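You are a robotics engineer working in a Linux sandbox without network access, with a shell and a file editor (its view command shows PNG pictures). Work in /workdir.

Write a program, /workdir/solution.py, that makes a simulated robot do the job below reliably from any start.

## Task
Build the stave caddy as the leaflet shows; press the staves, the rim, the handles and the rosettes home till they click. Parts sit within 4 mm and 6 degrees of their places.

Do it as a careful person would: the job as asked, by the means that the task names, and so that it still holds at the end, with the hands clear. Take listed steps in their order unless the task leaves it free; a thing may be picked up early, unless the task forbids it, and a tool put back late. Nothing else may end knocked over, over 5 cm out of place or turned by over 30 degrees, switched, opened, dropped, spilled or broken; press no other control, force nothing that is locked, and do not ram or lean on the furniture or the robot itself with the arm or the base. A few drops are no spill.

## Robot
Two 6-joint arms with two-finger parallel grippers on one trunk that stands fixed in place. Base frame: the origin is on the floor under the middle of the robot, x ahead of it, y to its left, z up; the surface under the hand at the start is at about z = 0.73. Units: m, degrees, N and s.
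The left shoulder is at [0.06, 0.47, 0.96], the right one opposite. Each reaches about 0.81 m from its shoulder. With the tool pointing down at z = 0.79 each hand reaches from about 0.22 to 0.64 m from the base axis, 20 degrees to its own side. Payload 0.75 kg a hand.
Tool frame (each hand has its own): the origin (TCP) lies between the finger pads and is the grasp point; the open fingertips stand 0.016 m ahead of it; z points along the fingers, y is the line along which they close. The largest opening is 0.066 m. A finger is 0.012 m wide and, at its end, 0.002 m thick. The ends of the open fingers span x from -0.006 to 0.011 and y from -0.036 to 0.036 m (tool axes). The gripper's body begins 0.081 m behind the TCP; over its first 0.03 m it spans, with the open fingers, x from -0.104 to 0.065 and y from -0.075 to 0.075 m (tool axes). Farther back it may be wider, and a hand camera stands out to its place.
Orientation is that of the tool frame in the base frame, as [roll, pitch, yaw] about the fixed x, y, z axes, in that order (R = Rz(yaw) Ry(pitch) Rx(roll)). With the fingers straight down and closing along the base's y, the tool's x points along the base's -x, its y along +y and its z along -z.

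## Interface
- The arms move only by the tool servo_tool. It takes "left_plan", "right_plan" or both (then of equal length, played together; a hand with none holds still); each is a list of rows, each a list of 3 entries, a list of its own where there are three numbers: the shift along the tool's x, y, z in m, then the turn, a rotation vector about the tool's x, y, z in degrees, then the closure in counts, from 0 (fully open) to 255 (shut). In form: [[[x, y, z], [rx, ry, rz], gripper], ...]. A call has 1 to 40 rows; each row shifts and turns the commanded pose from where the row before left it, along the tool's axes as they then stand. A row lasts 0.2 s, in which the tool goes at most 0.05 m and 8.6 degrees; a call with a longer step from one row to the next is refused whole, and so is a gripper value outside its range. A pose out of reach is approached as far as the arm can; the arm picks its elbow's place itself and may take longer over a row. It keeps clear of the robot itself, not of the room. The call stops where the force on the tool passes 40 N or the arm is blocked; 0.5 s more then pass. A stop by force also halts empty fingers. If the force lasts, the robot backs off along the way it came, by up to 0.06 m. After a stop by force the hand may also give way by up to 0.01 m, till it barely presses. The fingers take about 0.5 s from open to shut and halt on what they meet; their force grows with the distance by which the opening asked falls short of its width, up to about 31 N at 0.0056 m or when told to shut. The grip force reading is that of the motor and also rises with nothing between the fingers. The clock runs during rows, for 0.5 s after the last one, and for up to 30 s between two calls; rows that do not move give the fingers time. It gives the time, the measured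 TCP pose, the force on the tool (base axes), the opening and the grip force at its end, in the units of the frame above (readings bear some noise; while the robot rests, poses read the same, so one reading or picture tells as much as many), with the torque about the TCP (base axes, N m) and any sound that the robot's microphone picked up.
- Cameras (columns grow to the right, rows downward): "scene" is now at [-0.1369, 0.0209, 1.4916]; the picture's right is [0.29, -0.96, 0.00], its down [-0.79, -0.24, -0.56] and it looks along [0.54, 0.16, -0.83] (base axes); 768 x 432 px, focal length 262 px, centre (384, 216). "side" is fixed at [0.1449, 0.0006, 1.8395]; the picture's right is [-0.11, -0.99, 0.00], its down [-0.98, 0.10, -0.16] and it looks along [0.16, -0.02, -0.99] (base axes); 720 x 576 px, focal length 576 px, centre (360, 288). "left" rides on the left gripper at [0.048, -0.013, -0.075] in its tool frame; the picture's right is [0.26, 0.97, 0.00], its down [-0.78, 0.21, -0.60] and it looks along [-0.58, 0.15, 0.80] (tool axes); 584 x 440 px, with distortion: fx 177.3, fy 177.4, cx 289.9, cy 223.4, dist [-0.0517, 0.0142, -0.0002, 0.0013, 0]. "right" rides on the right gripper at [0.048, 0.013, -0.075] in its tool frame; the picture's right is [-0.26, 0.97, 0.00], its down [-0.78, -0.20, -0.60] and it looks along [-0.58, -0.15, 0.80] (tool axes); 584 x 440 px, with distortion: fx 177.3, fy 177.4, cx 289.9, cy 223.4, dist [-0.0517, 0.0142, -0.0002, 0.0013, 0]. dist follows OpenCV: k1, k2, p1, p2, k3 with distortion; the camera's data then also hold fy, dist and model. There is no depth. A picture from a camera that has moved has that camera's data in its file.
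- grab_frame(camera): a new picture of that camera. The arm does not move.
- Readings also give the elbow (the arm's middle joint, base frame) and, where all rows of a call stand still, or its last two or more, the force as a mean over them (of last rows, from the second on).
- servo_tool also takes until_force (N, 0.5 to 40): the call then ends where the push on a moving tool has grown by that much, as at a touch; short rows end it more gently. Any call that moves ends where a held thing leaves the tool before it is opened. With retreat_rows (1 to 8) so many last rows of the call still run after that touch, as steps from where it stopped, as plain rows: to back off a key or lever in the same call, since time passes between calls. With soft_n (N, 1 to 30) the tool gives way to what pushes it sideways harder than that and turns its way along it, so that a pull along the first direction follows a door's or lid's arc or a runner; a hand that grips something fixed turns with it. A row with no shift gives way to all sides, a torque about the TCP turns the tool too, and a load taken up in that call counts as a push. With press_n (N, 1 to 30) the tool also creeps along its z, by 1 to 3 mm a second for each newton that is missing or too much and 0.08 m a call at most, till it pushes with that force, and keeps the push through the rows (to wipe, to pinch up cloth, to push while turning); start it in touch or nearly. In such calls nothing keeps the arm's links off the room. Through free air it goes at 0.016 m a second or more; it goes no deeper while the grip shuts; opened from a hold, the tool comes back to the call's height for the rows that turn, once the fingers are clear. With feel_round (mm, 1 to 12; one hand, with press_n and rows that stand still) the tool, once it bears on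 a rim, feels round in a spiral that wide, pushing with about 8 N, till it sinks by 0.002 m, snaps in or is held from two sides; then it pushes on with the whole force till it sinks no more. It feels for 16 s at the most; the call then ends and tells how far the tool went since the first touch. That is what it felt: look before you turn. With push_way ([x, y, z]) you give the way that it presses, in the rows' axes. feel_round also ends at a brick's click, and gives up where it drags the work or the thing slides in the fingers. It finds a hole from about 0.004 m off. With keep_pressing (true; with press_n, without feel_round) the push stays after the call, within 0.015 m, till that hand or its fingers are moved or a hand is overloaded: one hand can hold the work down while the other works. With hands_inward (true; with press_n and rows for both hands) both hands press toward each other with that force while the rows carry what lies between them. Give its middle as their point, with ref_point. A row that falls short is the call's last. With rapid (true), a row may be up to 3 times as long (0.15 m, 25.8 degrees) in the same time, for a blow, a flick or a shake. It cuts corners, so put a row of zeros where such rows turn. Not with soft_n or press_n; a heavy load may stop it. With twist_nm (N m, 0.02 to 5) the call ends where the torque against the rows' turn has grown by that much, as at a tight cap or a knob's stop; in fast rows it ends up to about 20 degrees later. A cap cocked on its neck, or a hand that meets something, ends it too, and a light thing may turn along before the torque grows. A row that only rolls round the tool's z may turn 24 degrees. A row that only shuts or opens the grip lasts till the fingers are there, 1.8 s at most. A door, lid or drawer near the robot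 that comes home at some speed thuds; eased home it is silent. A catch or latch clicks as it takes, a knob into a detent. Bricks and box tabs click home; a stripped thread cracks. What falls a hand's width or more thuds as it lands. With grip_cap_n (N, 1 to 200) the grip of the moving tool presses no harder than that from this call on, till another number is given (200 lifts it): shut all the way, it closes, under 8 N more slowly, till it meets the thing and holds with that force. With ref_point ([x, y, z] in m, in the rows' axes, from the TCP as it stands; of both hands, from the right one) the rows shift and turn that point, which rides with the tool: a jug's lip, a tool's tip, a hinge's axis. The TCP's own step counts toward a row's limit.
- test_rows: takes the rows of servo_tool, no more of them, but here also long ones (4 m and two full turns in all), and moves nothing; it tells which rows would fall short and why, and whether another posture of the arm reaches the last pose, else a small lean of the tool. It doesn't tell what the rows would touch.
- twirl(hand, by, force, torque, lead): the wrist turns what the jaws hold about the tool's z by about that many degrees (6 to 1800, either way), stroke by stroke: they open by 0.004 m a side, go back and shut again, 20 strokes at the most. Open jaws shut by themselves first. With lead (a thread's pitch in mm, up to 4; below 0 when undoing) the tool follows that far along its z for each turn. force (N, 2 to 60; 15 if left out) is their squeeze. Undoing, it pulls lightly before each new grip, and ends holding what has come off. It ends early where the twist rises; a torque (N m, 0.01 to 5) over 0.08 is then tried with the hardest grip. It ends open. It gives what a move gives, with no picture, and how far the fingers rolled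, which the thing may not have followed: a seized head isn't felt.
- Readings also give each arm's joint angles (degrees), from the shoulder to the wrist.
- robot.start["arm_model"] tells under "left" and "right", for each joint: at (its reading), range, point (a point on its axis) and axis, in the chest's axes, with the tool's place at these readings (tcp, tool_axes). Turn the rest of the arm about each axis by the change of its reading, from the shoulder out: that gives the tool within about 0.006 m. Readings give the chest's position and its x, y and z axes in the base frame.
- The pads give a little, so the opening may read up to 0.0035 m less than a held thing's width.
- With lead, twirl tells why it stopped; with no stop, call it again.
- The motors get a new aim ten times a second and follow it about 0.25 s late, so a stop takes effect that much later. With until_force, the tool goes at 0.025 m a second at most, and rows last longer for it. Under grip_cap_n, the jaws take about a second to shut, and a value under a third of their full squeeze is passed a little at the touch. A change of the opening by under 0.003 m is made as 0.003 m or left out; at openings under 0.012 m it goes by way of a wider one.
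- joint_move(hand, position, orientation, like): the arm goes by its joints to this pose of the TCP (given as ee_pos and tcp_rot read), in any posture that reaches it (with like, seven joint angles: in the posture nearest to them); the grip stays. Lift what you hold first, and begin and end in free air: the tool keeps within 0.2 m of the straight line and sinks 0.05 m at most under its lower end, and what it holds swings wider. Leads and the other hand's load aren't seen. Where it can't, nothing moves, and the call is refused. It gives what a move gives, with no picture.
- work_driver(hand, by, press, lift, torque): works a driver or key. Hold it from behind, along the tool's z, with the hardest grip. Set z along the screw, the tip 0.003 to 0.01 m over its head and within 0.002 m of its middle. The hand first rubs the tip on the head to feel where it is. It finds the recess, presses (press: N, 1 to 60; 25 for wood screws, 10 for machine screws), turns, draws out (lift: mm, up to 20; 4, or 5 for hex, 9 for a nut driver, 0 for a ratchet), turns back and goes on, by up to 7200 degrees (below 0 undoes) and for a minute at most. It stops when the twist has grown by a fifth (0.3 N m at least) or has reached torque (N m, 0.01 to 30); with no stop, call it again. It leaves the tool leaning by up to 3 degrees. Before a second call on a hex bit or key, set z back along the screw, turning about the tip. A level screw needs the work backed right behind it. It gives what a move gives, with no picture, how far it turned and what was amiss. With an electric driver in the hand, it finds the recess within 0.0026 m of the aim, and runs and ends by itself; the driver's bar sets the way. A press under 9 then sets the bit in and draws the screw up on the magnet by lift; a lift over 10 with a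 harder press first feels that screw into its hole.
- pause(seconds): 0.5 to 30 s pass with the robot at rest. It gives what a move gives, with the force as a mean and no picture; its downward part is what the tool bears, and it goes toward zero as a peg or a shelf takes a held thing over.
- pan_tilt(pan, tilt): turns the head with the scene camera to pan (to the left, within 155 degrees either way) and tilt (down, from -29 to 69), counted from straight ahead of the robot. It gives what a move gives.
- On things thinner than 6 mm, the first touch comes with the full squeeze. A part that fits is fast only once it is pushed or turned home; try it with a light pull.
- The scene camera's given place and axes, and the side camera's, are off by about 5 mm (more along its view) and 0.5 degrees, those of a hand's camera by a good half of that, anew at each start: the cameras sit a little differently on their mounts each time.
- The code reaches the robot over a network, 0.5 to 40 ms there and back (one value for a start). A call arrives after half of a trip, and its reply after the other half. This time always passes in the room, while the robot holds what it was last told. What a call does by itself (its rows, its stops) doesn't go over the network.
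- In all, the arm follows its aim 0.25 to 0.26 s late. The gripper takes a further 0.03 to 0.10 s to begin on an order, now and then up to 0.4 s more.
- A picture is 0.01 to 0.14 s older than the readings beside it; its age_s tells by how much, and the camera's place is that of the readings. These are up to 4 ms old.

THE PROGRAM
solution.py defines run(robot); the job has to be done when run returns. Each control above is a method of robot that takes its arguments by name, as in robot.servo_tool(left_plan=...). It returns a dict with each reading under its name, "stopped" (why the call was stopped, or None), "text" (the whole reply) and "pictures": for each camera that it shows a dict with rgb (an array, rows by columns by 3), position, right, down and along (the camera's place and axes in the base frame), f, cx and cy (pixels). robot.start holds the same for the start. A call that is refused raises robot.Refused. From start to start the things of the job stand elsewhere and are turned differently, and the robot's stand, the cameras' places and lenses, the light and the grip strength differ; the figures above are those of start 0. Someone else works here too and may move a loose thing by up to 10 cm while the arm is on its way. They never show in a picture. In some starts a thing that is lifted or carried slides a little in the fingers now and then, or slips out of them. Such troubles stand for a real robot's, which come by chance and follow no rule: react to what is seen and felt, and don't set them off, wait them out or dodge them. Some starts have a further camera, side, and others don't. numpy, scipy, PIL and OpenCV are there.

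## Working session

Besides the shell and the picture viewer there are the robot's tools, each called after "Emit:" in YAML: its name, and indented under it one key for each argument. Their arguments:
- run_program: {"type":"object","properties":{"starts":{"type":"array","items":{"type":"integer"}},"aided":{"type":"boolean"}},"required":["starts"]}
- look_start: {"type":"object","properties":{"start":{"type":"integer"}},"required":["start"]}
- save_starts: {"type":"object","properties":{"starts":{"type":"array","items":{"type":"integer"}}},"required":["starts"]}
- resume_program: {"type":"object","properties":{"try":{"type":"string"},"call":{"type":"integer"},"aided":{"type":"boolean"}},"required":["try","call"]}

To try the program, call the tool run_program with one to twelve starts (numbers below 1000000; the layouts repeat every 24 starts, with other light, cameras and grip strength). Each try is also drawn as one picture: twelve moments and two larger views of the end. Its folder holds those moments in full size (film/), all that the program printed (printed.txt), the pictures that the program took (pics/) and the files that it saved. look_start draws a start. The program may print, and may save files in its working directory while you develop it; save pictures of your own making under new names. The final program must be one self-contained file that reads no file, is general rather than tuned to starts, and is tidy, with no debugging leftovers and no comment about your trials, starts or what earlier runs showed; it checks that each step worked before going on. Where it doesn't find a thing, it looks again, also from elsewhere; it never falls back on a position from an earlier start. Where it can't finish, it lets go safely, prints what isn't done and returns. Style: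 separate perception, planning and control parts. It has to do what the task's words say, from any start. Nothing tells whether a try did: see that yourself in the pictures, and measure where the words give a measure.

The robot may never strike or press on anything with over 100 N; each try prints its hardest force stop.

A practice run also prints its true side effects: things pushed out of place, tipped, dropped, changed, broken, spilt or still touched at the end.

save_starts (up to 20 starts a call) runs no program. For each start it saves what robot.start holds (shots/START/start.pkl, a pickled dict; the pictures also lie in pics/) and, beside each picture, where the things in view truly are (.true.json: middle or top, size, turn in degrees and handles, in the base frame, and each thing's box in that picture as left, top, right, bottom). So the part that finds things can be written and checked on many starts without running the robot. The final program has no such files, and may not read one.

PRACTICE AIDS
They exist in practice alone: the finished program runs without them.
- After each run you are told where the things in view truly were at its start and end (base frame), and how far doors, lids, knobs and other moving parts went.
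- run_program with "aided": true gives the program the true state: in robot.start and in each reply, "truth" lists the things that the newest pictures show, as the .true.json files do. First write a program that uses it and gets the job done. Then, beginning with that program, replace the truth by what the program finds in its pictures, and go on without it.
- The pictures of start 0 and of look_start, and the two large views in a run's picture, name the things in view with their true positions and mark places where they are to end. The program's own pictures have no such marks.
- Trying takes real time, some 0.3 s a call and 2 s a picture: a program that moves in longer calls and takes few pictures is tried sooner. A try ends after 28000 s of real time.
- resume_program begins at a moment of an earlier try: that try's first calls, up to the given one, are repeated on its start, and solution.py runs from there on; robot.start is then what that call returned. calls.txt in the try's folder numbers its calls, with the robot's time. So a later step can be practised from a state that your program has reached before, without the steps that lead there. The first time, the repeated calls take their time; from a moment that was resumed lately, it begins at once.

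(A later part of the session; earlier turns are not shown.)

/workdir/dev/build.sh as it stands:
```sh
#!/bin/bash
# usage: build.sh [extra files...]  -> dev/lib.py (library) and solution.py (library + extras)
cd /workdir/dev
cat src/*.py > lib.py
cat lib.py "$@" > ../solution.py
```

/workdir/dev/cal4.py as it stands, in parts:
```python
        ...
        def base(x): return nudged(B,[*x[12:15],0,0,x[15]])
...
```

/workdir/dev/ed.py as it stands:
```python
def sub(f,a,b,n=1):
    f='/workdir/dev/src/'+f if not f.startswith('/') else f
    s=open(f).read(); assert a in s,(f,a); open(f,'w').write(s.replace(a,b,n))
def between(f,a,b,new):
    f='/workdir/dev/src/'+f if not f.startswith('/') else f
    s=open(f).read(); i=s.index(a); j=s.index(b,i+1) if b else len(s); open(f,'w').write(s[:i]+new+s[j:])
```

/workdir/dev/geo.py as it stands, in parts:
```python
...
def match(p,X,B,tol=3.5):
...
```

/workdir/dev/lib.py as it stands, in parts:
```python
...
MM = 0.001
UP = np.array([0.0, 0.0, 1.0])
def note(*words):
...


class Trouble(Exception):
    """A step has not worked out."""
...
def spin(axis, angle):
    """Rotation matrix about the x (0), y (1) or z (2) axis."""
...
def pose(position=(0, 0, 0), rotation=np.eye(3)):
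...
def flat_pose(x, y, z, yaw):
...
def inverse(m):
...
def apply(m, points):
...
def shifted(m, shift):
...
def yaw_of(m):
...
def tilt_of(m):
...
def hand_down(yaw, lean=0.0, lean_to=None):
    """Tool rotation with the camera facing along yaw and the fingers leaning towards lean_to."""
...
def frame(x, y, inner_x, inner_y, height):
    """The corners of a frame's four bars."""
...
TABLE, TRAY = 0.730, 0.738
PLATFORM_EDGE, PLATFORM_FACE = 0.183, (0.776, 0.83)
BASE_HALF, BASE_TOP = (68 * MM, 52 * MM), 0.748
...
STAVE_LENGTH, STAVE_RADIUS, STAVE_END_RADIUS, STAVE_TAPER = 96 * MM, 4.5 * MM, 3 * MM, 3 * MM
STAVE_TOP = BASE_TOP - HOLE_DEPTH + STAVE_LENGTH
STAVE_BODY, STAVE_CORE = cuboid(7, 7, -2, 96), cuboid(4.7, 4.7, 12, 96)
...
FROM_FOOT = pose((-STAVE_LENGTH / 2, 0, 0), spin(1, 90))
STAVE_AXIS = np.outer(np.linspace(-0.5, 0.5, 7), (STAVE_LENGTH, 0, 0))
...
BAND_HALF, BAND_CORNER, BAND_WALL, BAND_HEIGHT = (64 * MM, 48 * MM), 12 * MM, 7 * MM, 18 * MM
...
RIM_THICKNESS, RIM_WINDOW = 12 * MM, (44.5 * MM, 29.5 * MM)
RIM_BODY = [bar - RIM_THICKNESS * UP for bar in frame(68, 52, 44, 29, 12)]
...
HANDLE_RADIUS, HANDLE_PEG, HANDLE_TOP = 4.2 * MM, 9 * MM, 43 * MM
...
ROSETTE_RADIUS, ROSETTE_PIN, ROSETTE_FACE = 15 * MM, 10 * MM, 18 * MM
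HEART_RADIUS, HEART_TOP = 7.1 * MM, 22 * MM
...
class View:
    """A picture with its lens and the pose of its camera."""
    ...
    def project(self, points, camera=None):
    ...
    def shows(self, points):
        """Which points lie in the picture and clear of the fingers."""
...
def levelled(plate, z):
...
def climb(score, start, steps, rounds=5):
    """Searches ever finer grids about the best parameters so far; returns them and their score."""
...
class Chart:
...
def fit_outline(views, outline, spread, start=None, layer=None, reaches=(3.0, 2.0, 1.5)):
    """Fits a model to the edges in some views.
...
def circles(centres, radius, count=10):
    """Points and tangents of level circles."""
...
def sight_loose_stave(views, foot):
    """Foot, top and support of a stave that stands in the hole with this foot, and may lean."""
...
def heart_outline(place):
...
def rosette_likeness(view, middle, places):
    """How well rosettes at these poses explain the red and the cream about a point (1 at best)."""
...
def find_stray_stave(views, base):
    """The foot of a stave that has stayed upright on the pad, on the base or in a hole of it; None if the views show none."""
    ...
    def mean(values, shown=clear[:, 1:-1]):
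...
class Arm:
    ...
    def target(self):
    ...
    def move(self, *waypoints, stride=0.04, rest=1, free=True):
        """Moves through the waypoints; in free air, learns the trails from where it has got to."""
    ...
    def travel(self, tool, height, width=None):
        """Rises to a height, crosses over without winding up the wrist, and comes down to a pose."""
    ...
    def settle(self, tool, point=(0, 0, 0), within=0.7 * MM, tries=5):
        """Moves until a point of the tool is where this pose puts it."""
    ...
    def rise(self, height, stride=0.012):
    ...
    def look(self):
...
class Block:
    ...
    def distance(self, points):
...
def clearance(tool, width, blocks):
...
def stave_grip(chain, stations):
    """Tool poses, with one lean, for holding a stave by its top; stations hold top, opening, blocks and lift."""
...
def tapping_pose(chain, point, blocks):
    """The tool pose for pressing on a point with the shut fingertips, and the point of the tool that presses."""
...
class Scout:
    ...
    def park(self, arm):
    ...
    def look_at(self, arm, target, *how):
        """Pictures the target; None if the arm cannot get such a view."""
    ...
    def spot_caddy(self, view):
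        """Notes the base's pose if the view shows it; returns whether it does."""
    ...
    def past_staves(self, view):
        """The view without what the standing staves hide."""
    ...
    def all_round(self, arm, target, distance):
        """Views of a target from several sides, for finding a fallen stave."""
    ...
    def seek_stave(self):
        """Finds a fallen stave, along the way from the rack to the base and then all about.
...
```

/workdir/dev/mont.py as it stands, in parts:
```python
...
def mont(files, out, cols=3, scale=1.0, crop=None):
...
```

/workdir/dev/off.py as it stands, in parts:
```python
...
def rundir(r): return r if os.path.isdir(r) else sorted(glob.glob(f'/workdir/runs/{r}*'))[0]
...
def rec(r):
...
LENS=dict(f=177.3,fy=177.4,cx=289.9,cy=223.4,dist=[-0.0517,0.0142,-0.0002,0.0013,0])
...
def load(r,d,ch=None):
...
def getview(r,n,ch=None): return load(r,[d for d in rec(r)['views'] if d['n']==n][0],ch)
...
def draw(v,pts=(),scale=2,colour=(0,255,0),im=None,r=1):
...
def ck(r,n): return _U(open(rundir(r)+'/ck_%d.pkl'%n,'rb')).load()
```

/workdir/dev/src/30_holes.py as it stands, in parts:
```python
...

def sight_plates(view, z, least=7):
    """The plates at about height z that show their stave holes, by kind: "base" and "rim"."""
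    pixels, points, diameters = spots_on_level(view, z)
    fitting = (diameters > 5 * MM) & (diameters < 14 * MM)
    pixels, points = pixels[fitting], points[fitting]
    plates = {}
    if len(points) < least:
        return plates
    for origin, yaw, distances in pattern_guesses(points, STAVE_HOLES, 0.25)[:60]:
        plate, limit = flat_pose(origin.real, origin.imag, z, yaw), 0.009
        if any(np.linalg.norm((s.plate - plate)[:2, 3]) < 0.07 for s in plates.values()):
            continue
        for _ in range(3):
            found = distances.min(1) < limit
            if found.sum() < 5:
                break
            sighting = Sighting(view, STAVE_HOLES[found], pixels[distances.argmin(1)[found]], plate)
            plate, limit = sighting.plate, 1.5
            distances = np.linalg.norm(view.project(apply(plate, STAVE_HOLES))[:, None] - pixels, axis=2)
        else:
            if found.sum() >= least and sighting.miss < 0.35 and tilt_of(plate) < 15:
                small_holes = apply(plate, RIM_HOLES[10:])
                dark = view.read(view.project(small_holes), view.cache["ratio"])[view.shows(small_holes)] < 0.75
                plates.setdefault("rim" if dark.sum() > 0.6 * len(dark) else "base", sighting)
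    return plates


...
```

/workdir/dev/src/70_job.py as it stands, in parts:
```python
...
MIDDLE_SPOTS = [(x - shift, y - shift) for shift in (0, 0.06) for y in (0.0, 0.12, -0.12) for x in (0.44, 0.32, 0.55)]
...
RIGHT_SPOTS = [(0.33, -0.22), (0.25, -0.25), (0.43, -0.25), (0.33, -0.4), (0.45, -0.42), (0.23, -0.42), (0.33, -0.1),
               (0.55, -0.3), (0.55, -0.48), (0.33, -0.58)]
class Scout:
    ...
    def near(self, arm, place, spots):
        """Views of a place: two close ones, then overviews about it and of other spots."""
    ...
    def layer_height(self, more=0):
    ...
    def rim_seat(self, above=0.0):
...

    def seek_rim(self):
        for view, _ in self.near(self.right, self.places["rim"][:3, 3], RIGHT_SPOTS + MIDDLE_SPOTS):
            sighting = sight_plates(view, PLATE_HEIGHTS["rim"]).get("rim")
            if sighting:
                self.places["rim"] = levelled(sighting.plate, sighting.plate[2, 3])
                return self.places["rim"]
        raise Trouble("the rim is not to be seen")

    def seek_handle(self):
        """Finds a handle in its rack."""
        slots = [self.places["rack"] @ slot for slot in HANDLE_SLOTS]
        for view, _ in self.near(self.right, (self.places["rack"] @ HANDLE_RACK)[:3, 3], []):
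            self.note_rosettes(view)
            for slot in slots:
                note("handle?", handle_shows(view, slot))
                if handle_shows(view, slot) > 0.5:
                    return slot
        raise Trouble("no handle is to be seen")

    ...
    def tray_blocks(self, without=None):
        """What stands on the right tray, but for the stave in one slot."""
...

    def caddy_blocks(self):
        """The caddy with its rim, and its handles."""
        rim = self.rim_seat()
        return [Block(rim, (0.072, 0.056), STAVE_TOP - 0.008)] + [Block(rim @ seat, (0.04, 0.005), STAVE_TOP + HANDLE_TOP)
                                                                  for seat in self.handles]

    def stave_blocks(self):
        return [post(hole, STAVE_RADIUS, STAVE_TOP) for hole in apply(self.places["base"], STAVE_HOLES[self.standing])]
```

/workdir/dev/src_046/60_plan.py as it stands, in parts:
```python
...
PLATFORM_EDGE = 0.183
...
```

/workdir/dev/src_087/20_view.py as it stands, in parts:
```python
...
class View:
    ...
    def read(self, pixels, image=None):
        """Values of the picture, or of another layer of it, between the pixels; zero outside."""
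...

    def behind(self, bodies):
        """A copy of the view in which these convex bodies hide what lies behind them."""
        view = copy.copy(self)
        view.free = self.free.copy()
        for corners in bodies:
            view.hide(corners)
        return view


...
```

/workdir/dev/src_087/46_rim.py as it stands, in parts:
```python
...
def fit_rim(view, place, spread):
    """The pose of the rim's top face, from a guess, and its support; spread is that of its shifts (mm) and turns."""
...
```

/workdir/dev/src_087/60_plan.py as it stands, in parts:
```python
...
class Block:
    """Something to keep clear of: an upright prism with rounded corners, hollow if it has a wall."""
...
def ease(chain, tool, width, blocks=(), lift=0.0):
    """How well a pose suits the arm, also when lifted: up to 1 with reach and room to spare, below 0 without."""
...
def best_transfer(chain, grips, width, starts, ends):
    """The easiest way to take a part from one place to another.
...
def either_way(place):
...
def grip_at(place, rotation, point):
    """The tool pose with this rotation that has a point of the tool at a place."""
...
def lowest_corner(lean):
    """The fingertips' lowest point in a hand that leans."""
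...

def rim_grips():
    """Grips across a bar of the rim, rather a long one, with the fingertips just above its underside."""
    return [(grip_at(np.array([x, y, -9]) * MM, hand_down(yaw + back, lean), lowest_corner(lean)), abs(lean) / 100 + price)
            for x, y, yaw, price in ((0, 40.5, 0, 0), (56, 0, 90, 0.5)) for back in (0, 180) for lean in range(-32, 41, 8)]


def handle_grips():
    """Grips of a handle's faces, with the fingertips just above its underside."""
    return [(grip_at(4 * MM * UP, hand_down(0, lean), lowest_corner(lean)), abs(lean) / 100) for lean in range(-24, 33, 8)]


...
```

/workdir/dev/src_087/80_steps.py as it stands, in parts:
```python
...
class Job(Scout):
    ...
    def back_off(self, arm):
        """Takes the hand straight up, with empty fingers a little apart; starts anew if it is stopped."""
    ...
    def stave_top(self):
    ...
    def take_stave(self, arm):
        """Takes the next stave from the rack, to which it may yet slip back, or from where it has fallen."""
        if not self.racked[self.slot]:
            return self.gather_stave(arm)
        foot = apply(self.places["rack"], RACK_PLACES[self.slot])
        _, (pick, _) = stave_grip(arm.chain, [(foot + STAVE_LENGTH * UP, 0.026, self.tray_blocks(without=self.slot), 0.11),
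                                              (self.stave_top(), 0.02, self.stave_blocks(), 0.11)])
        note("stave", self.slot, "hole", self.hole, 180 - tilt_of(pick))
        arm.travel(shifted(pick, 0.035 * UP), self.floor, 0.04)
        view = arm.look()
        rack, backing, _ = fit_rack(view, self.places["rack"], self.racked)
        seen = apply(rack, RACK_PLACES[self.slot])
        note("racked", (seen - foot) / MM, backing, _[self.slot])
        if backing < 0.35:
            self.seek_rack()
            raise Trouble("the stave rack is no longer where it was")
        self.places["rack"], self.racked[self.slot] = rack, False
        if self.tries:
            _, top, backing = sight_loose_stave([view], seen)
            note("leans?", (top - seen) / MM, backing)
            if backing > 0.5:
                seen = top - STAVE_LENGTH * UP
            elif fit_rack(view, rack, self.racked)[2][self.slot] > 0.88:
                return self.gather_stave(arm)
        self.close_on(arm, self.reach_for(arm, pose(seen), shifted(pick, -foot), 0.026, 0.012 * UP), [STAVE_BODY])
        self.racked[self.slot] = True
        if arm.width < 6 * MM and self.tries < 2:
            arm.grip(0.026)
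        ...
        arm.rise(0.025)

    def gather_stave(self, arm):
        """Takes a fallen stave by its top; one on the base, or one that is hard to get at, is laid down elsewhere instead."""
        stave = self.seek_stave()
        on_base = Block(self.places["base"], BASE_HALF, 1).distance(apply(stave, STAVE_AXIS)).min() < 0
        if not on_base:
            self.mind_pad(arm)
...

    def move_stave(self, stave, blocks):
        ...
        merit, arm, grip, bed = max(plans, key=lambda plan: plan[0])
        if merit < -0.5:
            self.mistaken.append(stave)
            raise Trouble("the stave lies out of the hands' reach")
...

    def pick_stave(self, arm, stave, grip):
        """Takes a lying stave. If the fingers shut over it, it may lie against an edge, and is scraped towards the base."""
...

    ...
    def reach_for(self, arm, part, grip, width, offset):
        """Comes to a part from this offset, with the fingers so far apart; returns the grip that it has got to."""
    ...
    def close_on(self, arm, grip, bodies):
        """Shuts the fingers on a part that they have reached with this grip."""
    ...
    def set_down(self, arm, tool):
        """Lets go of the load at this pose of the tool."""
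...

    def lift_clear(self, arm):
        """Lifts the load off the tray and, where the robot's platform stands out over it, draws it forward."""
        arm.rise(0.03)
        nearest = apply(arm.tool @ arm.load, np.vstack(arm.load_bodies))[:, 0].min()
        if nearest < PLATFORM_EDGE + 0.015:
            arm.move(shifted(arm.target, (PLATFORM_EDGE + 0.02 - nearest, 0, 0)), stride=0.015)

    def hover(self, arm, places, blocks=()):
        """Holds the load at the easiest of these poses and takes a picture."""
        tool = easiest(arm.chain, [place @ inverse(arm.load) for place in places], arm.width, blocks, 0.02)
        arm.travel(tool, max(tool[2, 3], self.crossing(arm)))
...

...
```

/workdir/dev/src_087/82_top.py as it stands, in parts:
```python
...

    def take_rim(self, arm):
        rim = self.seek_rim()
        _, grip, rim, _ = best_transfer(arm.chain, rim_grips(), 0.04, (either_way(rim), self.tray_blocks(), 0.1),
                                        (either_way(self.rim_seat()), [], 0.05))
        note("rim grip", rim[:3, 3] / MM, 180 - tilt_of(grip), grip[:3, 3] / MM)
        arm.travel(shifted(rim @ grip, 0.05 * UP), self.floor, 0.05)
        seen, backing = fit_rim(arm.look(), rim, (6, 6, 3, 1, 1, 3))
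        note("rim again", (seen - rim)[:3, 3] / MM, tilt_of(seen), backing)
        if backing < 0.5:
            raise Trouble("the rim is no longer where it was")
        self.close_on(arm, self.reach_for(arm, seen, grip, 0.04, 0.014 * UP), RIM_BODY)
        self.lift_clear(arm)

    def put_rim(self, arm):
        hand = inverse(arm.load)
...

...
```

```bash
cd /workdir/dev; cat > /tmp/e.py <<'EOF'
from ed import *
sub('20_view.py','''    def behind(self, bodies):''','''    def within(self, ground):
        """A copy of the view in which places are counted from another frame."""
        view = copy.copy(self)
        view.camera = inverse(ground) @ self.camera
        return view

    def behind(self, bodies):''')
sub('30_holes.py','def sight_plates(view, z, least=7):','def sight_plates(view, z, least=7, tilt=15):')
sub('30_holes.py','tilt_of(plate) < 15','tilt_of(plate) < tilt')
s=open('src/46_rim.py').read()
s+='''

def find_rim(view, base):
    """The pose of the loose rim's face: on the table, on a rack, on the staves or leaning against the bands; None if unseen."""
    grounds = [pose(z * UP) for z in (TRAY + RIM_THICKNESS, 0.79, STAVE_TOP + RIM_THICKNESS)]
    grounds += [base @ flat_pose(0, 0, 0.03, way) @ pose((0.1, 0, 0), spin(1, 55)) for way in range(0, 360, 30)]
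    for ground in grounds:
        sighting = sight_plates(view.within(ground), 0, least=8, tilt=40).get("rim")
        if sighting:
            return ground @ sighting.plate
    return None
'''
open('src/46_rim.py','w').write(s)
EOF
./py /tmp/e.py; ./build.sh; cat > t_rim.py <<'EOF'
from off import *
r='087_start263'; job=ck(r,582); base=job.places['base']; print(base[:2,3],yaw_of(base))
for d in rec(r)['views']:
    if 569<d['n']<660:
        v=load(r,d); v.rgb=np.minimum(v.rgb*job.right.gains,255); t=time.time(); p=find_rim(v,base)
        print(d['n'],round(time.time()-t,2),None if p is None else (p[:3,3]*1000,round(tilt_of(p),1),round(yaw_of(p)%180,1), fit_rim(v,p,(3,3,3,3,3,2))[1]))
EOF
./py t_rim.py
```

```text
[ 0.35 -0.02] -9.738112623224078
571 0.04 (array([ 362.61, -290.21,  749.44]), np.float64(0.2), np.float64(97.3), np.float64(1.0))
573 0.04 (array([ 362.61, -289.61,  749.65]), np.float64(0.1), np.float64(97.3), np.float64(0.9945652173913043))
586 0.05 (array([357.76, -52.86, 839.79]), np.float64(22.0), np.float64(150.4), np.float64(0.9627906976744186))
588 0.04 None
590 0.03 None
592 0.04 None
594 0.03 None
596 0.05 None
598 0.04 None
600 0.27 None
602 0.45 (array([357.84, -52.05, 838.94]), np.float64(21.4), np.float64(150.1), np.float64(0.9872881355932204))
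604 0.04 None
606 0.02 None
608 0.04 None
610 0.03 None
612 0.69 None
614 0.07 None
616 0.05 None
618 0.03 None
620 0.09 None
622 0.05 (array([357.64, -52.82, 839.92]), np.float64(21.6), np.float64(150.5), np.float64(0.9872881355932204))
624 0.03 None
626 0.03 None
628 0.04 None
630 0.03 None
632 0.57 None
634 0.15 None
636 0.04 None
638 0.04 (array([357.8 , -53.57, 841.36]), np.float64(20.1), np.float64(149.8), np.float64(0.9780701754385965))
640 0.63 None
642 0.04 None
644 0.03 None
646 0.39 (array([358.32, -52.5 , 839.39]), np.float64(21.5), np.float64(150.4), np.float64(0.9559906135171147))
648 0.03 None
650 0.04 None
652 0.1 (array([357.52, -52.53, 839.99]), np.float64(21.4), np.float64(150.2), np.float64(0.9830508474576272))
654 0.03 None
659 0.05 (array([357.79, -52.87, 839.61]), np.float64(21.9), np.float64(150.4), np.float64(0.9622641509433962))
```

```bash
cd /workdir/dev; cat > /tmp/e.py <<'EOF'
from ed import *
between('70_job.py','    def seek_rim(self):','    def seek_handle(self):','''    def seek_rim(self):
        base = self.places["base"]
        for view, _ in self.near(self.right, self.places["rim"][:3, 3], [base[:2, 3]] + RIGHT_SPOTS + MIDDLE_SPOTS):
            rim = find_rim(view, base)
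            if rim is not None:
                self.places["rim"] = levelled(rim, rim[2, 3]) if tilt_of(rim) < 4 else rim
                return self.places["rim"]
        raise Trouble("the rim is not to be seen")

''')
between('70_job.py','    def caddy_blocks(self):','    def stave_blocks(self):','''    def caddy_blocks(self):
        """The caddy with its bands and its bare staves, or with its rim and its handles."""
        rim = self.rim_seat()
        if not self.rimmed:
            return self.stave_blocks() + [Block(rim, BASE_HALF, self.layer_height(), BAND_CORNER, BAND_WALL)]
        return [Block(rim, (0.072, 0.056), STAVE_TOP - 0.008)] + [Block(rim @ seat, (0.04, 0.005), STAVE_TOP + HANDLE_TOP)
                                                                  for seat in self.handles]

''')
between('60_plan.py','def rim_grips():','def handle_grips():','''def rim_grips():
    """Grips across a bar of the rim, rather the middle of a long one, with the fingertips just above its underside."""
    bars = (0, 40.5, 0, 0), (-18, 40.5, 0, 0.4), (18, 40.5, 0, 0.4), (56, 0, 90, 0.5)
    return [(grip_at(np.array([x, y, -9]) * MM, hand_down(yaw + back, lean), lowest_corner(lean)), abs(lean) / 100 + price)
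            for x, y, yaw, price in bars for back in (0, 180) for lean in range(-32, 41, 8)]


''')
between('82_top.py','    def take_rim(self, arm):','    def put_rim(self, arm):','''    def take_rim(self, arm):
        rim, blocks = self.seek_rim(), self.tray_blocks() + self.caddy_blocks() + [Block(pose(), (1, 1), TABLE - 3 * MM)]
        _, grip, rim, _ = best_transfer(arm.chain, rim_grips(), 0.04, (either_way(rim), blocks, 0.1),
                                        (either_way(self.rim_seat()), [], 0.05))
        note("rim grip", rim[:3, 3] / MM, tilt_of(rim), 180 - tilt_of(grip), grip[:3, 3] / MM, ease(arm.chain, rim @ grip, 0.04, blocks, 0.1))
        arm.travel(shifted(rim @ grip, 0.05 * rim[:3, 2]), max(self.floor, rim[2, 3] + 0.08), 0.05)
        seen, backing = fit_rim(arm.look(), rim, (6, 6, 3, 1, 1, 3))
        note("rim again", (seen - rim)[:3, 3] / MM, tilt_of(seen), backing)
        if backing < 0.5:
            raise Trouble("the rim is no longer where it was")
        self.close_on(arm, self.reach_for(arm, seen, grip, 0.04, 0.014 * rim[:3, 2]), RIM_BODY)
        self.lift_clear(arm)

''')
between('80_steps.py','    def lift_clear(self, arm):','    def hover(self, arm','''    def lift_clear(self, arm):
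        """Lifts the load off the tray; where the robot's platform stands out over it, it is drawn forward first."""
        corners, start = apply(arm.tool @ arm.load, np.vstack(arm.load_bodies)), arm.target
        forward = PLATFORM_EDGE + 0.02 - corners[:, 0].min()
        if forward > 0.005:
            lift = np.clip(PLATFORM_FACE[0] + 2 * MM - corners[:, 2].max(), 0.01, 0.03)
            arm.move(shifted(start, lift * UP), shifted(start, (forward, 0, lift)), stride=0.012, free=False)
        arm.rise(start[2, 3] + 0.03 - arm.target[2, 3])

''')
EOF
./py /tmp/e.py; ./build.sh; for r in 081_start148 081_start152 081_start155; do grep -n "move stave\|TRUTH lying\|gather\|checkpoint seek\|out of the hands" ../runs/$r/log.txt | cut -c1-220 | tail -42 | head -12; echo; done
```

```text
142:[364] gather False -0.573 31.0 4
143:[364] move stave right -0.205 [26.   0.  17.1] 0.0 [ 371.96 -326.27  741.7 ] 15.0 0.0
144:[364] move stave left -0.641 [ 9.9  -0.   17.88] 30.0 [496.   -10.28 736.5 ] -105.0 24.0
150:[374] checkpoint seek
152:[390] TRUTH lying [([0.315, -0.042, 0.784], -10.0, 180), ([0.365, -0.073, 0.735], -104.0, 90)] offset [-0.  0.]
155:[392] gather False -0.743 31.0 4
156:[392] move stave right 0.046 [39.   0.  17.1] 0.0 [ 371.96 -326.27  741.7 ] 15.0 0.0
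157:[392] move stave left -0.559 [14.5  -0.   18.09] 15.0 [496.   -10.28 736.5 ] -105.0 24.0
164:[407] checkpoint seek
166:[423] TRUTH lying [([0.321, -0.036, 0.784], -5.0, 180), ([0.362, -0.088, 0.734], 90.0, 90)] offset [-0.   -0.01]
169:[425] gather False -0.279 31.0 4
170:[425] move stave right 0.675 [ 0.   0.  17.1] 0.0 [ 371.96 -326.27  741.7 ] 15.0 0.0

46:[147] checkpoint seek
48:[163] TRUTH lying [([0.29, -0.031, 0.758], -7.0, 110)] offset [0.01 0.  ]
49:[163] gather True 0.563 31.0 2
50:[163] move stave right 0.966 [ 0.   0.  17.1] 0.0 [ 289.   -294.2   742.88] 105.0 0.0
51:[163] move stave left 0.867 [-1.5   0.   18.09] 15.0 [458.    23.51 736.5 ] 75.0 24.0
58:[181] checkpoint seek
60:[197] TRUTH lying [([0.279, -0.297, 0.742], 15.0, 90)] offset [0.01 0.  ]
63:[199] gather False 0.902 39.0 2
69:[212] checkpoint seek
71:[228] TRUTH lying [([0.32, -0.286, 0.743], -145.0, 90)] offset [0.01 0.  ]
74:[230] gather False 0.834 35.0 2
95:[282] checkpoint seek

36:[116] checkpoint seek
38:[132] TRUTH lying [([0.272, -0.075, 0.734], 76.0, 90)] offset [0. 0.]
41:[134] gather False -0.488 39.0 2
42:[134] move stave right -0.615 [39.   0.  17.1] 0.0 [ 241.18 -372.49  741.48] -45.0 0.0
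43:[134] move stave left -0.657 [13.   0.  17.1] 0.0 [454.   -19.74 736.5 ] 30.0 24.0
44:[134] TROUBLE the stave lies out of the hands' reach
46:[137] checkpoint seek
49:[205] TRUTH lying [([0.272, -0.075, 0.734], 76.0, 90)] offset [0. 0.]
54:[210] checkpoint seek
56:[226] TRUTH lying [([0.272, -0.075, 0.734], 76.0, 90)] offset [0. 0.]
59:[228] gather False -0.499 39.0 2
60:[228] move stave right -0.627 [39.   0.  17.1] 0.0 [ 241.2  -372.71  741.53] -45.0 0.0
```

```bash
cd /workdir/dev; for r in 081_start148 081_start152; do grep -n -B8 "out of the hands" ../runs/$r/log.txt | cut -c1-200 | head -12; echo; done; cat > t_sh.py <<'EOF'
from off import *
import re
ims=[]
for r in ('081_start148','081_start152','081_start155'):
    L=open(rundir(r)+'/log.txt').read().split('\n'); k=[i for i,l in enumerate(L) if 'out of the hands' in l][0]
    n=int(L[k][1:].split(']')[0]); c=[int(l[1:].split(']')[0]) for l in L[:k] if 'checkpoint seek' in l][-1]
    job=ck(r,c); print(r,c,job.places['base'][:2,3],yaw_of(job.places['base']),job.standing.astype(int))
    ims+=[d['file'] for d in rec(r)['views'] if c<d['n']<=n][-3:]
os.system('python mont.py '+' '.join(ims)+' -s 0.8')
EOF
./py t_sh.py
```

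```text
220-[545] checkpoint seek
221-[561] lying? [362.81 -56.74 735.52] 0.488 [361.45 -56.18 735.85] -2.948 0.579 0.479 4
222-[561] TRUTH lying [([0.321, -0.036, 0.784], -5.0, 180), ([0.362, -0.057, 0.735], 87.0, 90)] offset [-0.  0.]
223-[563] caddy [-0.13  0.16  0.  ] 0.055 [0.95]
224-[563] pad on base [-0.14 -0.22  0.  ] -1.248 [0.79 0.76 0.04 0.18]
225-[563] gather False -1.01 35.0 4
226-[563] move stave right -0.738 [ 0.   0.  17.1] 0.0 [ 371.96 -326.27  741.7 ] 15.0 0.0
227-[563] move stave left -0.974 [ 0.   0.  17.1] 0.0 [496.   -10.28 736.5 ] -105.0 24.0
228:[563] TROUBLE the stave lies out of the hands' reach
--
241-[675] checkpoint seek
242-[691] lying? [361.22 -56.09 735.45] 0.504 [362.08 -56.13 734.71] -2.964 1.728 0.474 4

165-[481] pad on base [ 1.91 19.19  0.  ] 0.232 [0.4  0.61 0.14 0.17]
166-[481] slide [-14.77 -22.6    0.  ] 0.0 0 0.044 -117.25 0.025
167-[493] checkpoint trouble
168-[495] caddy [-0.22 -0.03 -0.01] -0.053 [0.99]
169-[495] pad on base [-0.85 -2.18  0.  ] 0.401 [0.58 0.67 0.18 0.26]
170-[495] gather False -0.735 39.0 3
171-[495] move stave right -0.586 [-1.5   0.   18.09] 15.0 [ 289.   -294.2   742.88] 105.0 0.0
172-[495] move stave left -0.566 [13.   0.  17.1] 0.0 [458.    23.51 736.5 ] -105.0 24.0
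173:[495] TROUBLE the stave lies out of the hands' reach

081_start148 545 [0.36 0.  ] 177.6120697610999 [1 0 1 0 0 0 1 0 0 1]
081_start152 467 [0.27 0.02] -27.198604256589654 [0 0 0 0 0 0 0 0 0 0]
081_start155 116 [ 0.31 -0.02] -10.26433649895398 [0 0 0 0 0 0 0 0 0 0]
```

View /workdir/v/a.png

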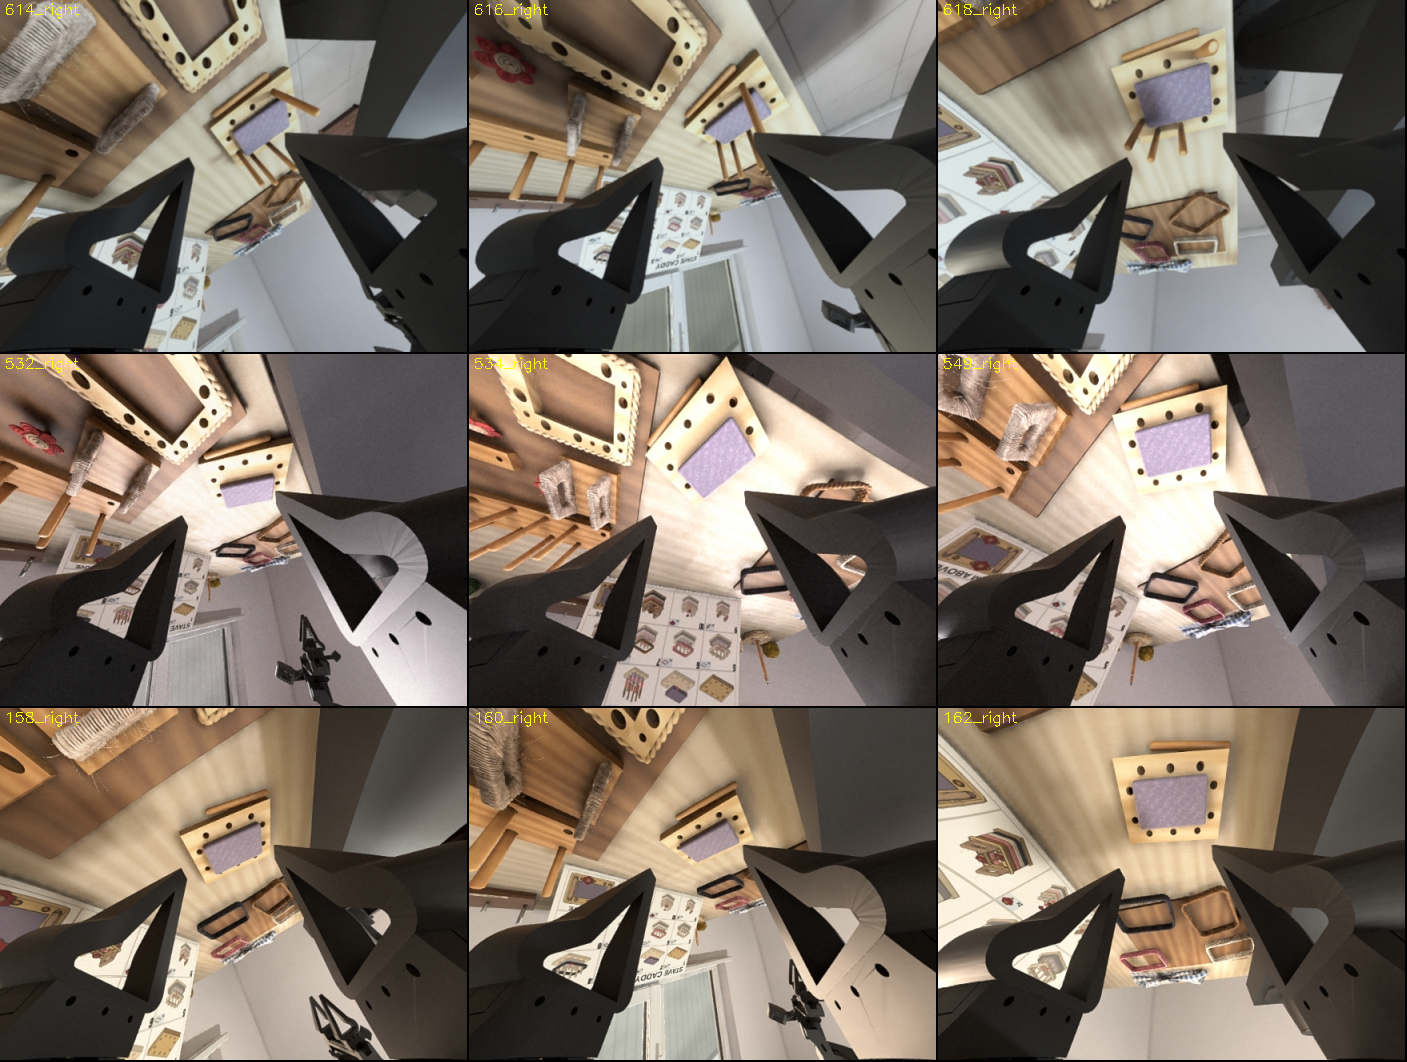

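```bash
cd /workdir/dev; cat > /tmp/e.py <<'EOF'
from ed import *
between('80_steps.py','''        _, (pick, _) = stave_grip(arm.chain''','''        view = arm.look()
        rack, backing''','''        grip = self.over_stave(arm, foot, self.tray_blocks(without=self.slot))
        note("stave", self.slot, "hole", self.hole, 180 - tilt_of(grip))
''')
sub('80_steps.py','self.reach_for(arm, pose(seen), shifted(pick, -foot), 0.026, 0.012 * UP)','self.reach_for(arm, pose(seen), grip, 0.026, 0.012 * UP)')
between('80_steps.py','    def gather_stave(self, arm):','''        on_base = ''','''    def over_stave(self, arm, foot, blocks):
        """Takes the open fingers over an upright stave; returns the grip for it."""
        _, (pick, _) = stave_grip(arm.chain, [(foot + STAVE_LENGTH * UP, 0.026, blocks, 0.11),
                                              (self.stave_top(), 0.02, self.stave_blocks(), 0.11)])
        arm.travel(shifted(pick, 0.035 * UP), self.floor, 0.04)
        return shifted(pick, -foot)

    def pluck_stave(self, arm):
        """Takes a stave that has stayed upright on the pad or the base; returns whether there was one."""
        self.spot_caddy(self.look_at(arm, self.places["base"][:3, 3], 0.26) or arm.look())
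        foot = find_stray_stave(self.all_round(arm, self.places["base"][:3, 3], 0.26), self.places["base"])
        if foot is None:
            return False
        grip = self.over_stave(arm, foot, self.stave_blocks())
        _, top, backing = sight_loose_stave([self.past_staves(arm.look())], foot)
        note("stray again", (top - foot) / MM, backing)
        seen = top - STAVE_LENGTH * UP if backing > 0.5 else foot
        self.close_on(arm, self.reach_for(arm, pose(seen), grip, 0.026, 0.012 * UP), [STAVE_BODY])
        arm.rise(0.025)
        return True

    def gather_stave(self, arm):
        """Takes a fallen stave by its top; one on the base, or one that is hard to get at, is laid down elsewhere instead."""
        if self.pluck_stave(arm):
            return
        stave = self.seek_stave()
''')
between('80_steps.py','''        if merit < -0.5:
            self.mistaken''','    def pick_stave','''        if merit < 0 < Block(self.places["base"], BASE_HALF, 1).distance(apply(stave, STAVE_AXIS)).min() < 0.016:
            return self.shove_base(stave[:3, 3], self.stave_blocks())
        if merit < -0.5:
            self.mistaken.append(stave)
            raise Trouble("the stave lies out of the hands' reach")
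        with self.turn_of(arm):
            self.pick_stave(arm, stave, grip)
            self.set_down(arm, bed @ FROM_FOOT @ inverse(arm.load))
            self.places["stave"] = bed

    @contextlib.contextmanager
    def turn_of(self, arm):
        """Leaves the middle of the table to one arm for a while, and then to the right one again."""
        if arm is self.left:
            self.park(self.right)
        try:
            yield
        finally:
            self.back_off(arm)
            self.park(self.left)

    def shove_base(self, point, blocks):
        """Pushes the base, with the shut fingertips, a little away from what lies at this point beside it."""
        base = self.places["base"]
        local = apply(inverse(base), point)[:2]
        axis = np.argmax(np.abs(local) - BASE_HALF)
        out = np.sign(local[axis]) * base[:3, axis]
        arm = self.left if out[1] > 0.5 else self.right
        tool, tip = tapping_pose(arm.chain, base[:3, 3] + (BASE_HALF[axis] + 4 * MM) * out - 6 * MM * UP, blocks)
        note("shove", arm.name, out, 180 - tilt_of(tool), clearance(tool, 0.0, blocks))
        with self.turn_of(arm):
            arm.travel(shifted(tool, 0.01 * (out + UP)), self.floor, 0)
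            arm.settle(shifted(tool, 0.01 * out), tip, within=MM)
            arm.move(shifted(tool, -0.022 * out), shifted(tool, -0.01 * out), stride=0.004, free=False)
        self.places["base"] = shifted(base, -0.02 * out)

''')
EOF
./py /tmp/e.py; ./build.sh; grep -n "checkpoint" ../runs/087_start207/log.txt | sed -n 1,14p | tr '\n' ' '; grep -n "^\[29[0-9]\]\|^\[30[0-9]\]" ../runs/087_start207/log.txt | cut -c1-150;  grep -n "^\[8[0-2][0-9]\]" ../runs/087_start5002/log.txt | cut -c1-150
```

```text
13:[77] checkpoint centred 20:[98] checkpoint pad 34:[124] checkpoint stave 48:[147] checkpoint stave 56:[161] checkpoint trouble 61:[166] checkpoint seek 70:[199] checkpoint trouble 72:[202] checkpoint trouble 73:[202] checkpoint seek 89:[246] checkpoint trouble 103:[288] checkpoint stave 111:[301] checkpoint trouble 116:[306] checkpoint seek 122:[405] checkpoint trouble 105:[290] racked [0.24 0.06 0.01] 0.854 0.508
106:[293] reached [-1.11 -0.07 -0.6 ]
107:[294] closed 0.007
108:[297] caddy [-0.23  0.3  -0.  ] -0.05 [0.94]
109:[298]    >> stopped in row 7 (right hand): the held thing left the tool; the commanded pose is now the measured one
110:[298] TROUBLE the right arm was stopped: stopped in row 7 (right hand): the held thing left the tool; the commanded pose is now the measured one
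111:[301] checkpoint trouble
112:[301] stave 3 hole 8 15.0
113:[301] RESYNC right [-0.    0.19  0.1   0.09  0.22 -0.05 -0.05  0.08 -0.26  0.16 -0.06 -0.21]
114:[306] racked [-0.19 -0.32  0.  ] 0.816 0.214
115:[306] leans? [-8.26 -0.79 95.64] 0.349
116:[306] checkpoint seek
377:[801]    >> heard: snap
378:[801] press 3 [ 6.  -0.9  0.4 -5.6  7.2] [ 13.   -0.7   0.4 -10.5  10.7] 1
379:[802] try -0.4 0 [-0.17 -0.06  4.18] [-0.16  1.62 -0.73] [-0.55 -0.97 -8.67] [ 0.5 -0.7 -2.1]
380:[804] checkpoint rosette
381:[808] rosette [ 567.29 -362.83  737.95] 0.0 0.0 0.779
382:[808] rosette grip 0.984 0.0 0.0
383:[810] rosette again [  3.5  -12.5   -6.92] 52.0 -0.36
384:[810] TROUBLE the rosette is no longer where it was
385:[813] checkpoint trouble
```

```bash
cd /workdir/dev; cat > t_pr.py <<'EOF'
from off import *
import re
D=[]
for f in sorted(glob.glob('/workdir/runs/0[78]*/log.txt')):
    r=f.split('/')[-2]; L=open(f).read().split('\n')
    g=[l for l in L if '] gains' in l]
    if not g or not any('] rosette [' in l for l in L): continue
    gains=np.array(g[-1].split('[')[-1].strip(']').split(),float)
    k=0
    for i,l in enumerate(L):
        m=re.match(r'\[(\d+)\] rosette \[(.*)\] (\S+) (\S+) (\S+)',l)
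        if m and float(m[3])<10 and float(m[5])>0.36 and k<4:
            n=int(m[1]); p=np.array(m[2].split(),float)/1000; k+=1
            ns=[d['n'] for d in rec(r)['views']]; j=ns.index(n)
            vs=[getview(r,x) for x in ns[j-1:j+2]]
            for v in vs: v.rgb=np.minimum(v.rgb*np.float32(gains),255)
            out=[]
            for v in vs:
                s,_=fit_outline([v], lambda shift, eye: heart_outline(pose(p+shift*MM)), (3,3,0.1), layer=redness, reaches=(4,3,2)); q=p+s*MM
                pts=np.vstack([circles(q+HEART_TOP*UP,rr*MM,12)[0] for rr in (1.5,3,4.5)])
                c=np.median(v.read(v.project(pts)),0); out.append(np.r_[c.round(),c[2]/c[1]])
            print(r,n,(p*1000).round(),*out)
            D.append((r,n,p,vs))
pickle.dump([(r,n,p,[dict(rgb=v.rgb.astype(np.uint8),camera=v.camera,free=v.free.astype(np.uint8)) for v in vs]) for r,n,p,vs in D],open('/tmp/ros.pkl','wb'))
EOF
./py t_pr.py | cut -c1-170
```

```text
087_start145 762 [ 389. -376.  737.] [245.   190.   153.     0.81] [228.  174.  140.    0.8] [206.  160.  128.    0.8]
087_start145 806 [ 329. -252.  739.] [237.   183.   148.     0.81] [232.  179.  144.    0.8] [245.  191.  153.    0.8]
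087_start239 692 [ 500. -343.  738.] [234.   190.   154.     0.81] [247.   202.   160.     0.79] [232.   190.   154.     0.81]
087_start243 711 [ 386. -353.  735.] [153.   130.   108.     0.83] [152.   127.   106.     0.83] [79.   64.   50.    0.78]
087_start243 764 [ 443. -308.  737.] [170.   144.   119.     0.83] [157.   132.   110.     0.83] [167.   142.   117.     0.83]
087_start259 913 [ 469. -280.  739.] [174.   145.   120.     0.83] [167.   139.   115.     0.83] [170.   142.   116.     0.82]
087_start259 947 [ 588. -422.  739.] [148.   121.    98.     0.81] [146.   120.    97.     0.81] [152.   125.   102.     0.82]
087_start264 607 [ 359. -314.  739.] [241.   203.   170.     0.84] [227.   189.   158.     0.83] [239.   203.   170.     0.83]
087_start264 643 [ 438. -401.  740.] [219.   181.   152.     0.84] [224.   184.   153.     0.83] [226.   188.   157.     0.84]
087_start276 645 [ 455. -366.  739.] [184.   149.   121.     0.81] [186.   150.   123.     0.82] [134.  106.   84.    0.8]
087_start276 699 [ 462. -478.  740.] [185.   149.   120.     0.81] [182.   148.   119.     0.81] [180.   147.   120.     0.82]
087_start280 779 [ 479. -303.  738.] [185.   155.   127.     0.82] [177.   148.   121.     0.82] [184.   156.   128.     0.82]
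087_start299 804 [ 394. -292.  736.] [165.   137.   112.     0.82] [184.   155.   129.     0.83] [173.   147.   122.     0.83]
087_start299 850 [ 368. -407.  737.] [159.   133.   111.     0.83] [164.   138.   115.     0.83] [174.   148.   124.     0.84]
087_start5002 778 [ 397. -339.  738.] [163.   136.   112.     0.82] [138.   115.    94.     0.82] [155.   130.   107.     0.82]
087_start5002 808 [ 567. -363.  738.] [131.   108.    88.     0.82] [142.   117.    96.     0.82] [103.    80.    62.     0.78]
087_start5002 1191 [ 477. -360.  736.] [122.    90.    59.     0.66] [133.    94.    61.     0.64] [117.    82.    54.     0.65]
087_start5002 1210 [ 476. -359.  738.] [144.   105.    71.     0.68] [144.   103.    67.     0.65] [141.   101.    64.     0.63]
```

```bash
cd /workdir/dev; cat > t_pr2.py <<'EOF'
from off import *
D=pickle.load(open('/tmp/ros.pkl','rb')); ims=[]
for r,n,p,ds in D[-2:]:
    vs=[View(dict(LENS,rgb=d['rgb']),d['camera']) for d in ds]
    for v,d in zip(vs,ds): v.free=d['free'].astype(np.float32)
    mid=p+ROSETTE_FACE*UP
    def prone(t): return pose(p+HEART_TOP*UP+t*MM,spin(1,180))
    for use in (vs[:2],vs):
        b,s=climb(lambda T:np.mean([rosette_likeness(v,mid,np.array([prone(t) for t in T])) for v in use],0),np.zeros(3),(3,3,6),4)
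        print(n,b,s,prone(b)[:3,3]*1000)
    for v in vs:
        P=prone(b); u=v.project(mid).astype(int)
        im=draw(v,np.vstack([apply(P,circles(16*MM*UP,14.5*MM,24)[0]),P[:3,3]]),6)
        ims.append(cv2.copyMakeBorder(im,240,240,240,240,0)[u[1]*6:u[1]*6+480,u[0]*6:u[0]*6+480])
cv2.imwrite('/workdir/v/a.png',np.vstack([np.hstack(ims[:3]),np.hstack(ims[3:])]))
EOF
./py t_pr2.py
```

```text
1191 [1.88 1.5  2.25] 0.46876734206564025 [ 478.56 -358.1   759.75]
1191 [1.88 1.12 3.75] 0.4318631849057882 [ 478.56 -358.48  761.25]
1210 [1.88 0.75 2.25] 0.4803990509973615 [ 477.5  -358.47  762.45]
1210 [1.12 0.75 3.  ] 0.4469793158427391 [ 476.75 -358.47  763.2 ]
```

View /workdir/v/a.png

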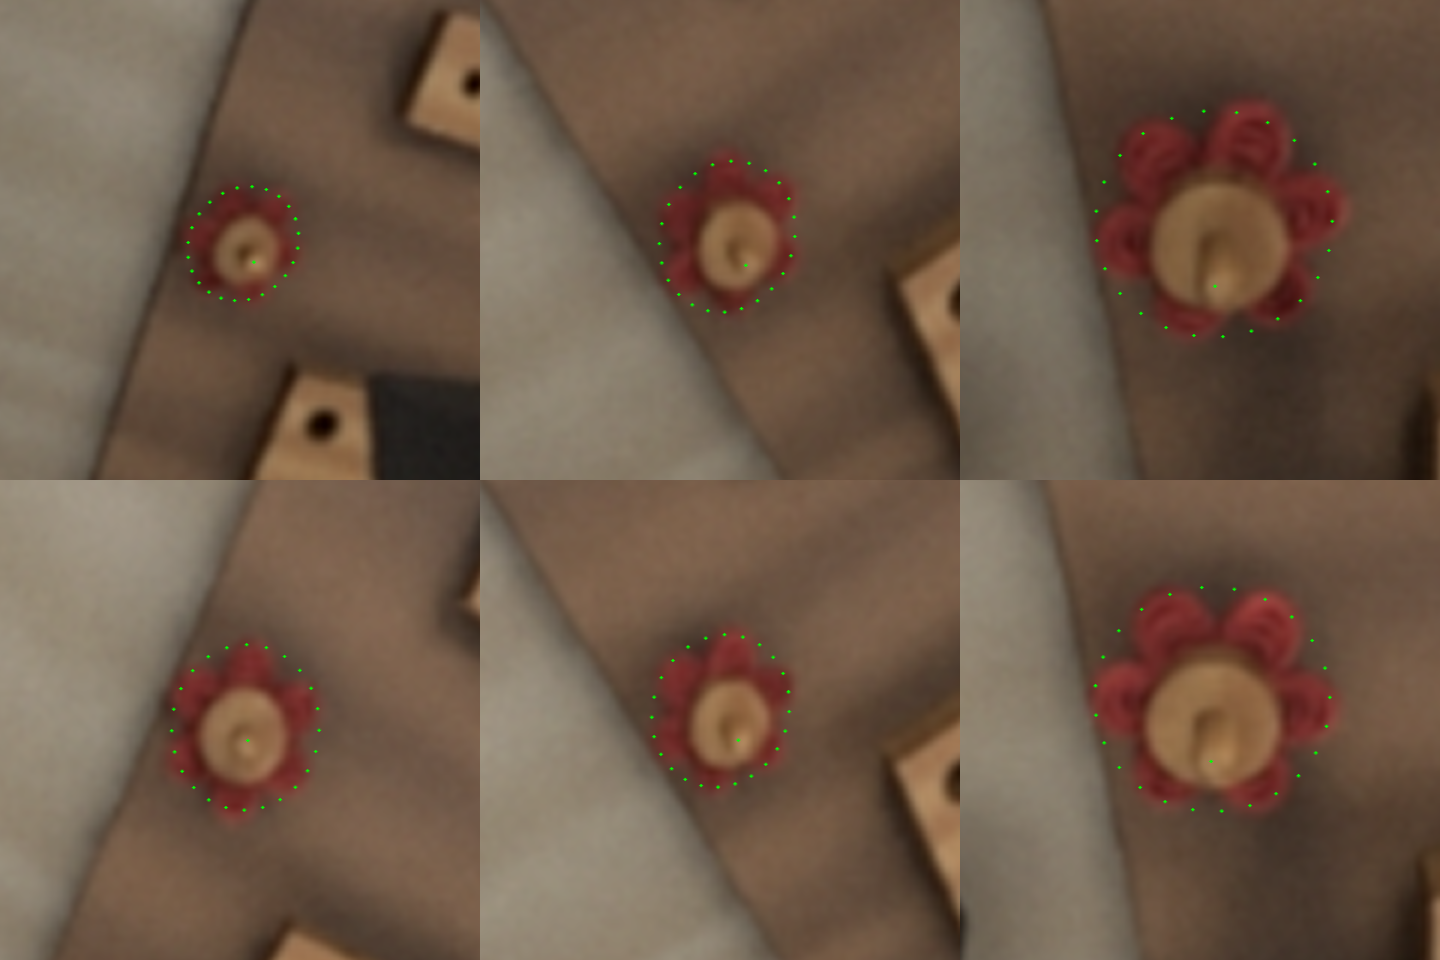

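```bash
cd /workdir/dev; cat > t_pr3.py <<'EOF'
from off import *
import re
D=[]
for f in sorted(glob.glob('/workdir/runs/0[5678]*/log.txt')):
    r=f.split('/')[-2]; L=open(f).read().split('\n')
    g=[l for l in L if '] gains' in l]
    if not any('] rosette [' in l for l in L) or not os.path.exists(rundir(r)+'/pics'): continue
    gains=np.array(g[-1].split('[')[-1].strip(']').split(),float) if g else np.ones(3)
    k=0
    for i,l in enumerate(L):
        m=re.match(r'\[(\d+)\] rosette \[(.*)\] (\S+) (\S+) (\S+)$',l)
        if m and float(m[5])>0.36 and k<4:
          try:
            n=int(m[1]); p=np.array(m[2].split(),float)/1000; k+=1
            ns=[d['n'] for d in rec(r)['views']]; j=ns.index(n)
            vs=[getview(r,x) for x in ns[j-1:j+2]]
            for v in vs: v.rgb=np.minimum(v.rgb*np.float32(gains),255)
            P=pose(p,spin(2,float(m[4]))@spin(1,float(m[3])))
            D.append((r,n,P,[dict(rgb=v.rgb.astype(np.uint8),camera=v.camera,free=v.free.astype(np.uint8)) for v in vs]))
          except Exception as e: print(r,n,repr(e)[:50])
print(len(D),sum(tilt_of(d[2])>10 for d in D))
r='087_start5002'; gains=ck(r,804).right.gains; P=pose((0.477,-0.359,0.738)); vs=[]
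for d in rec(r)['views']:
    if 812<d['n']<900:
        v=load(r,d); v.rgb=np.minimum(v.rgb*gains,255)
        if v.shows(P[:3,3][None]+0.01*UP)[0]: vs.append(dict(rgb=v.rgb.astype(np.uint8),camera=v.camera,free=v.free.astype(np.uint8)))
print(len(vs))
pickle.dump((D,(P,vs)),open('/tmp/ros.pkl','wb'))
EOF
./py t_pr3.py | tail -5
```

```text
47 5
24
```

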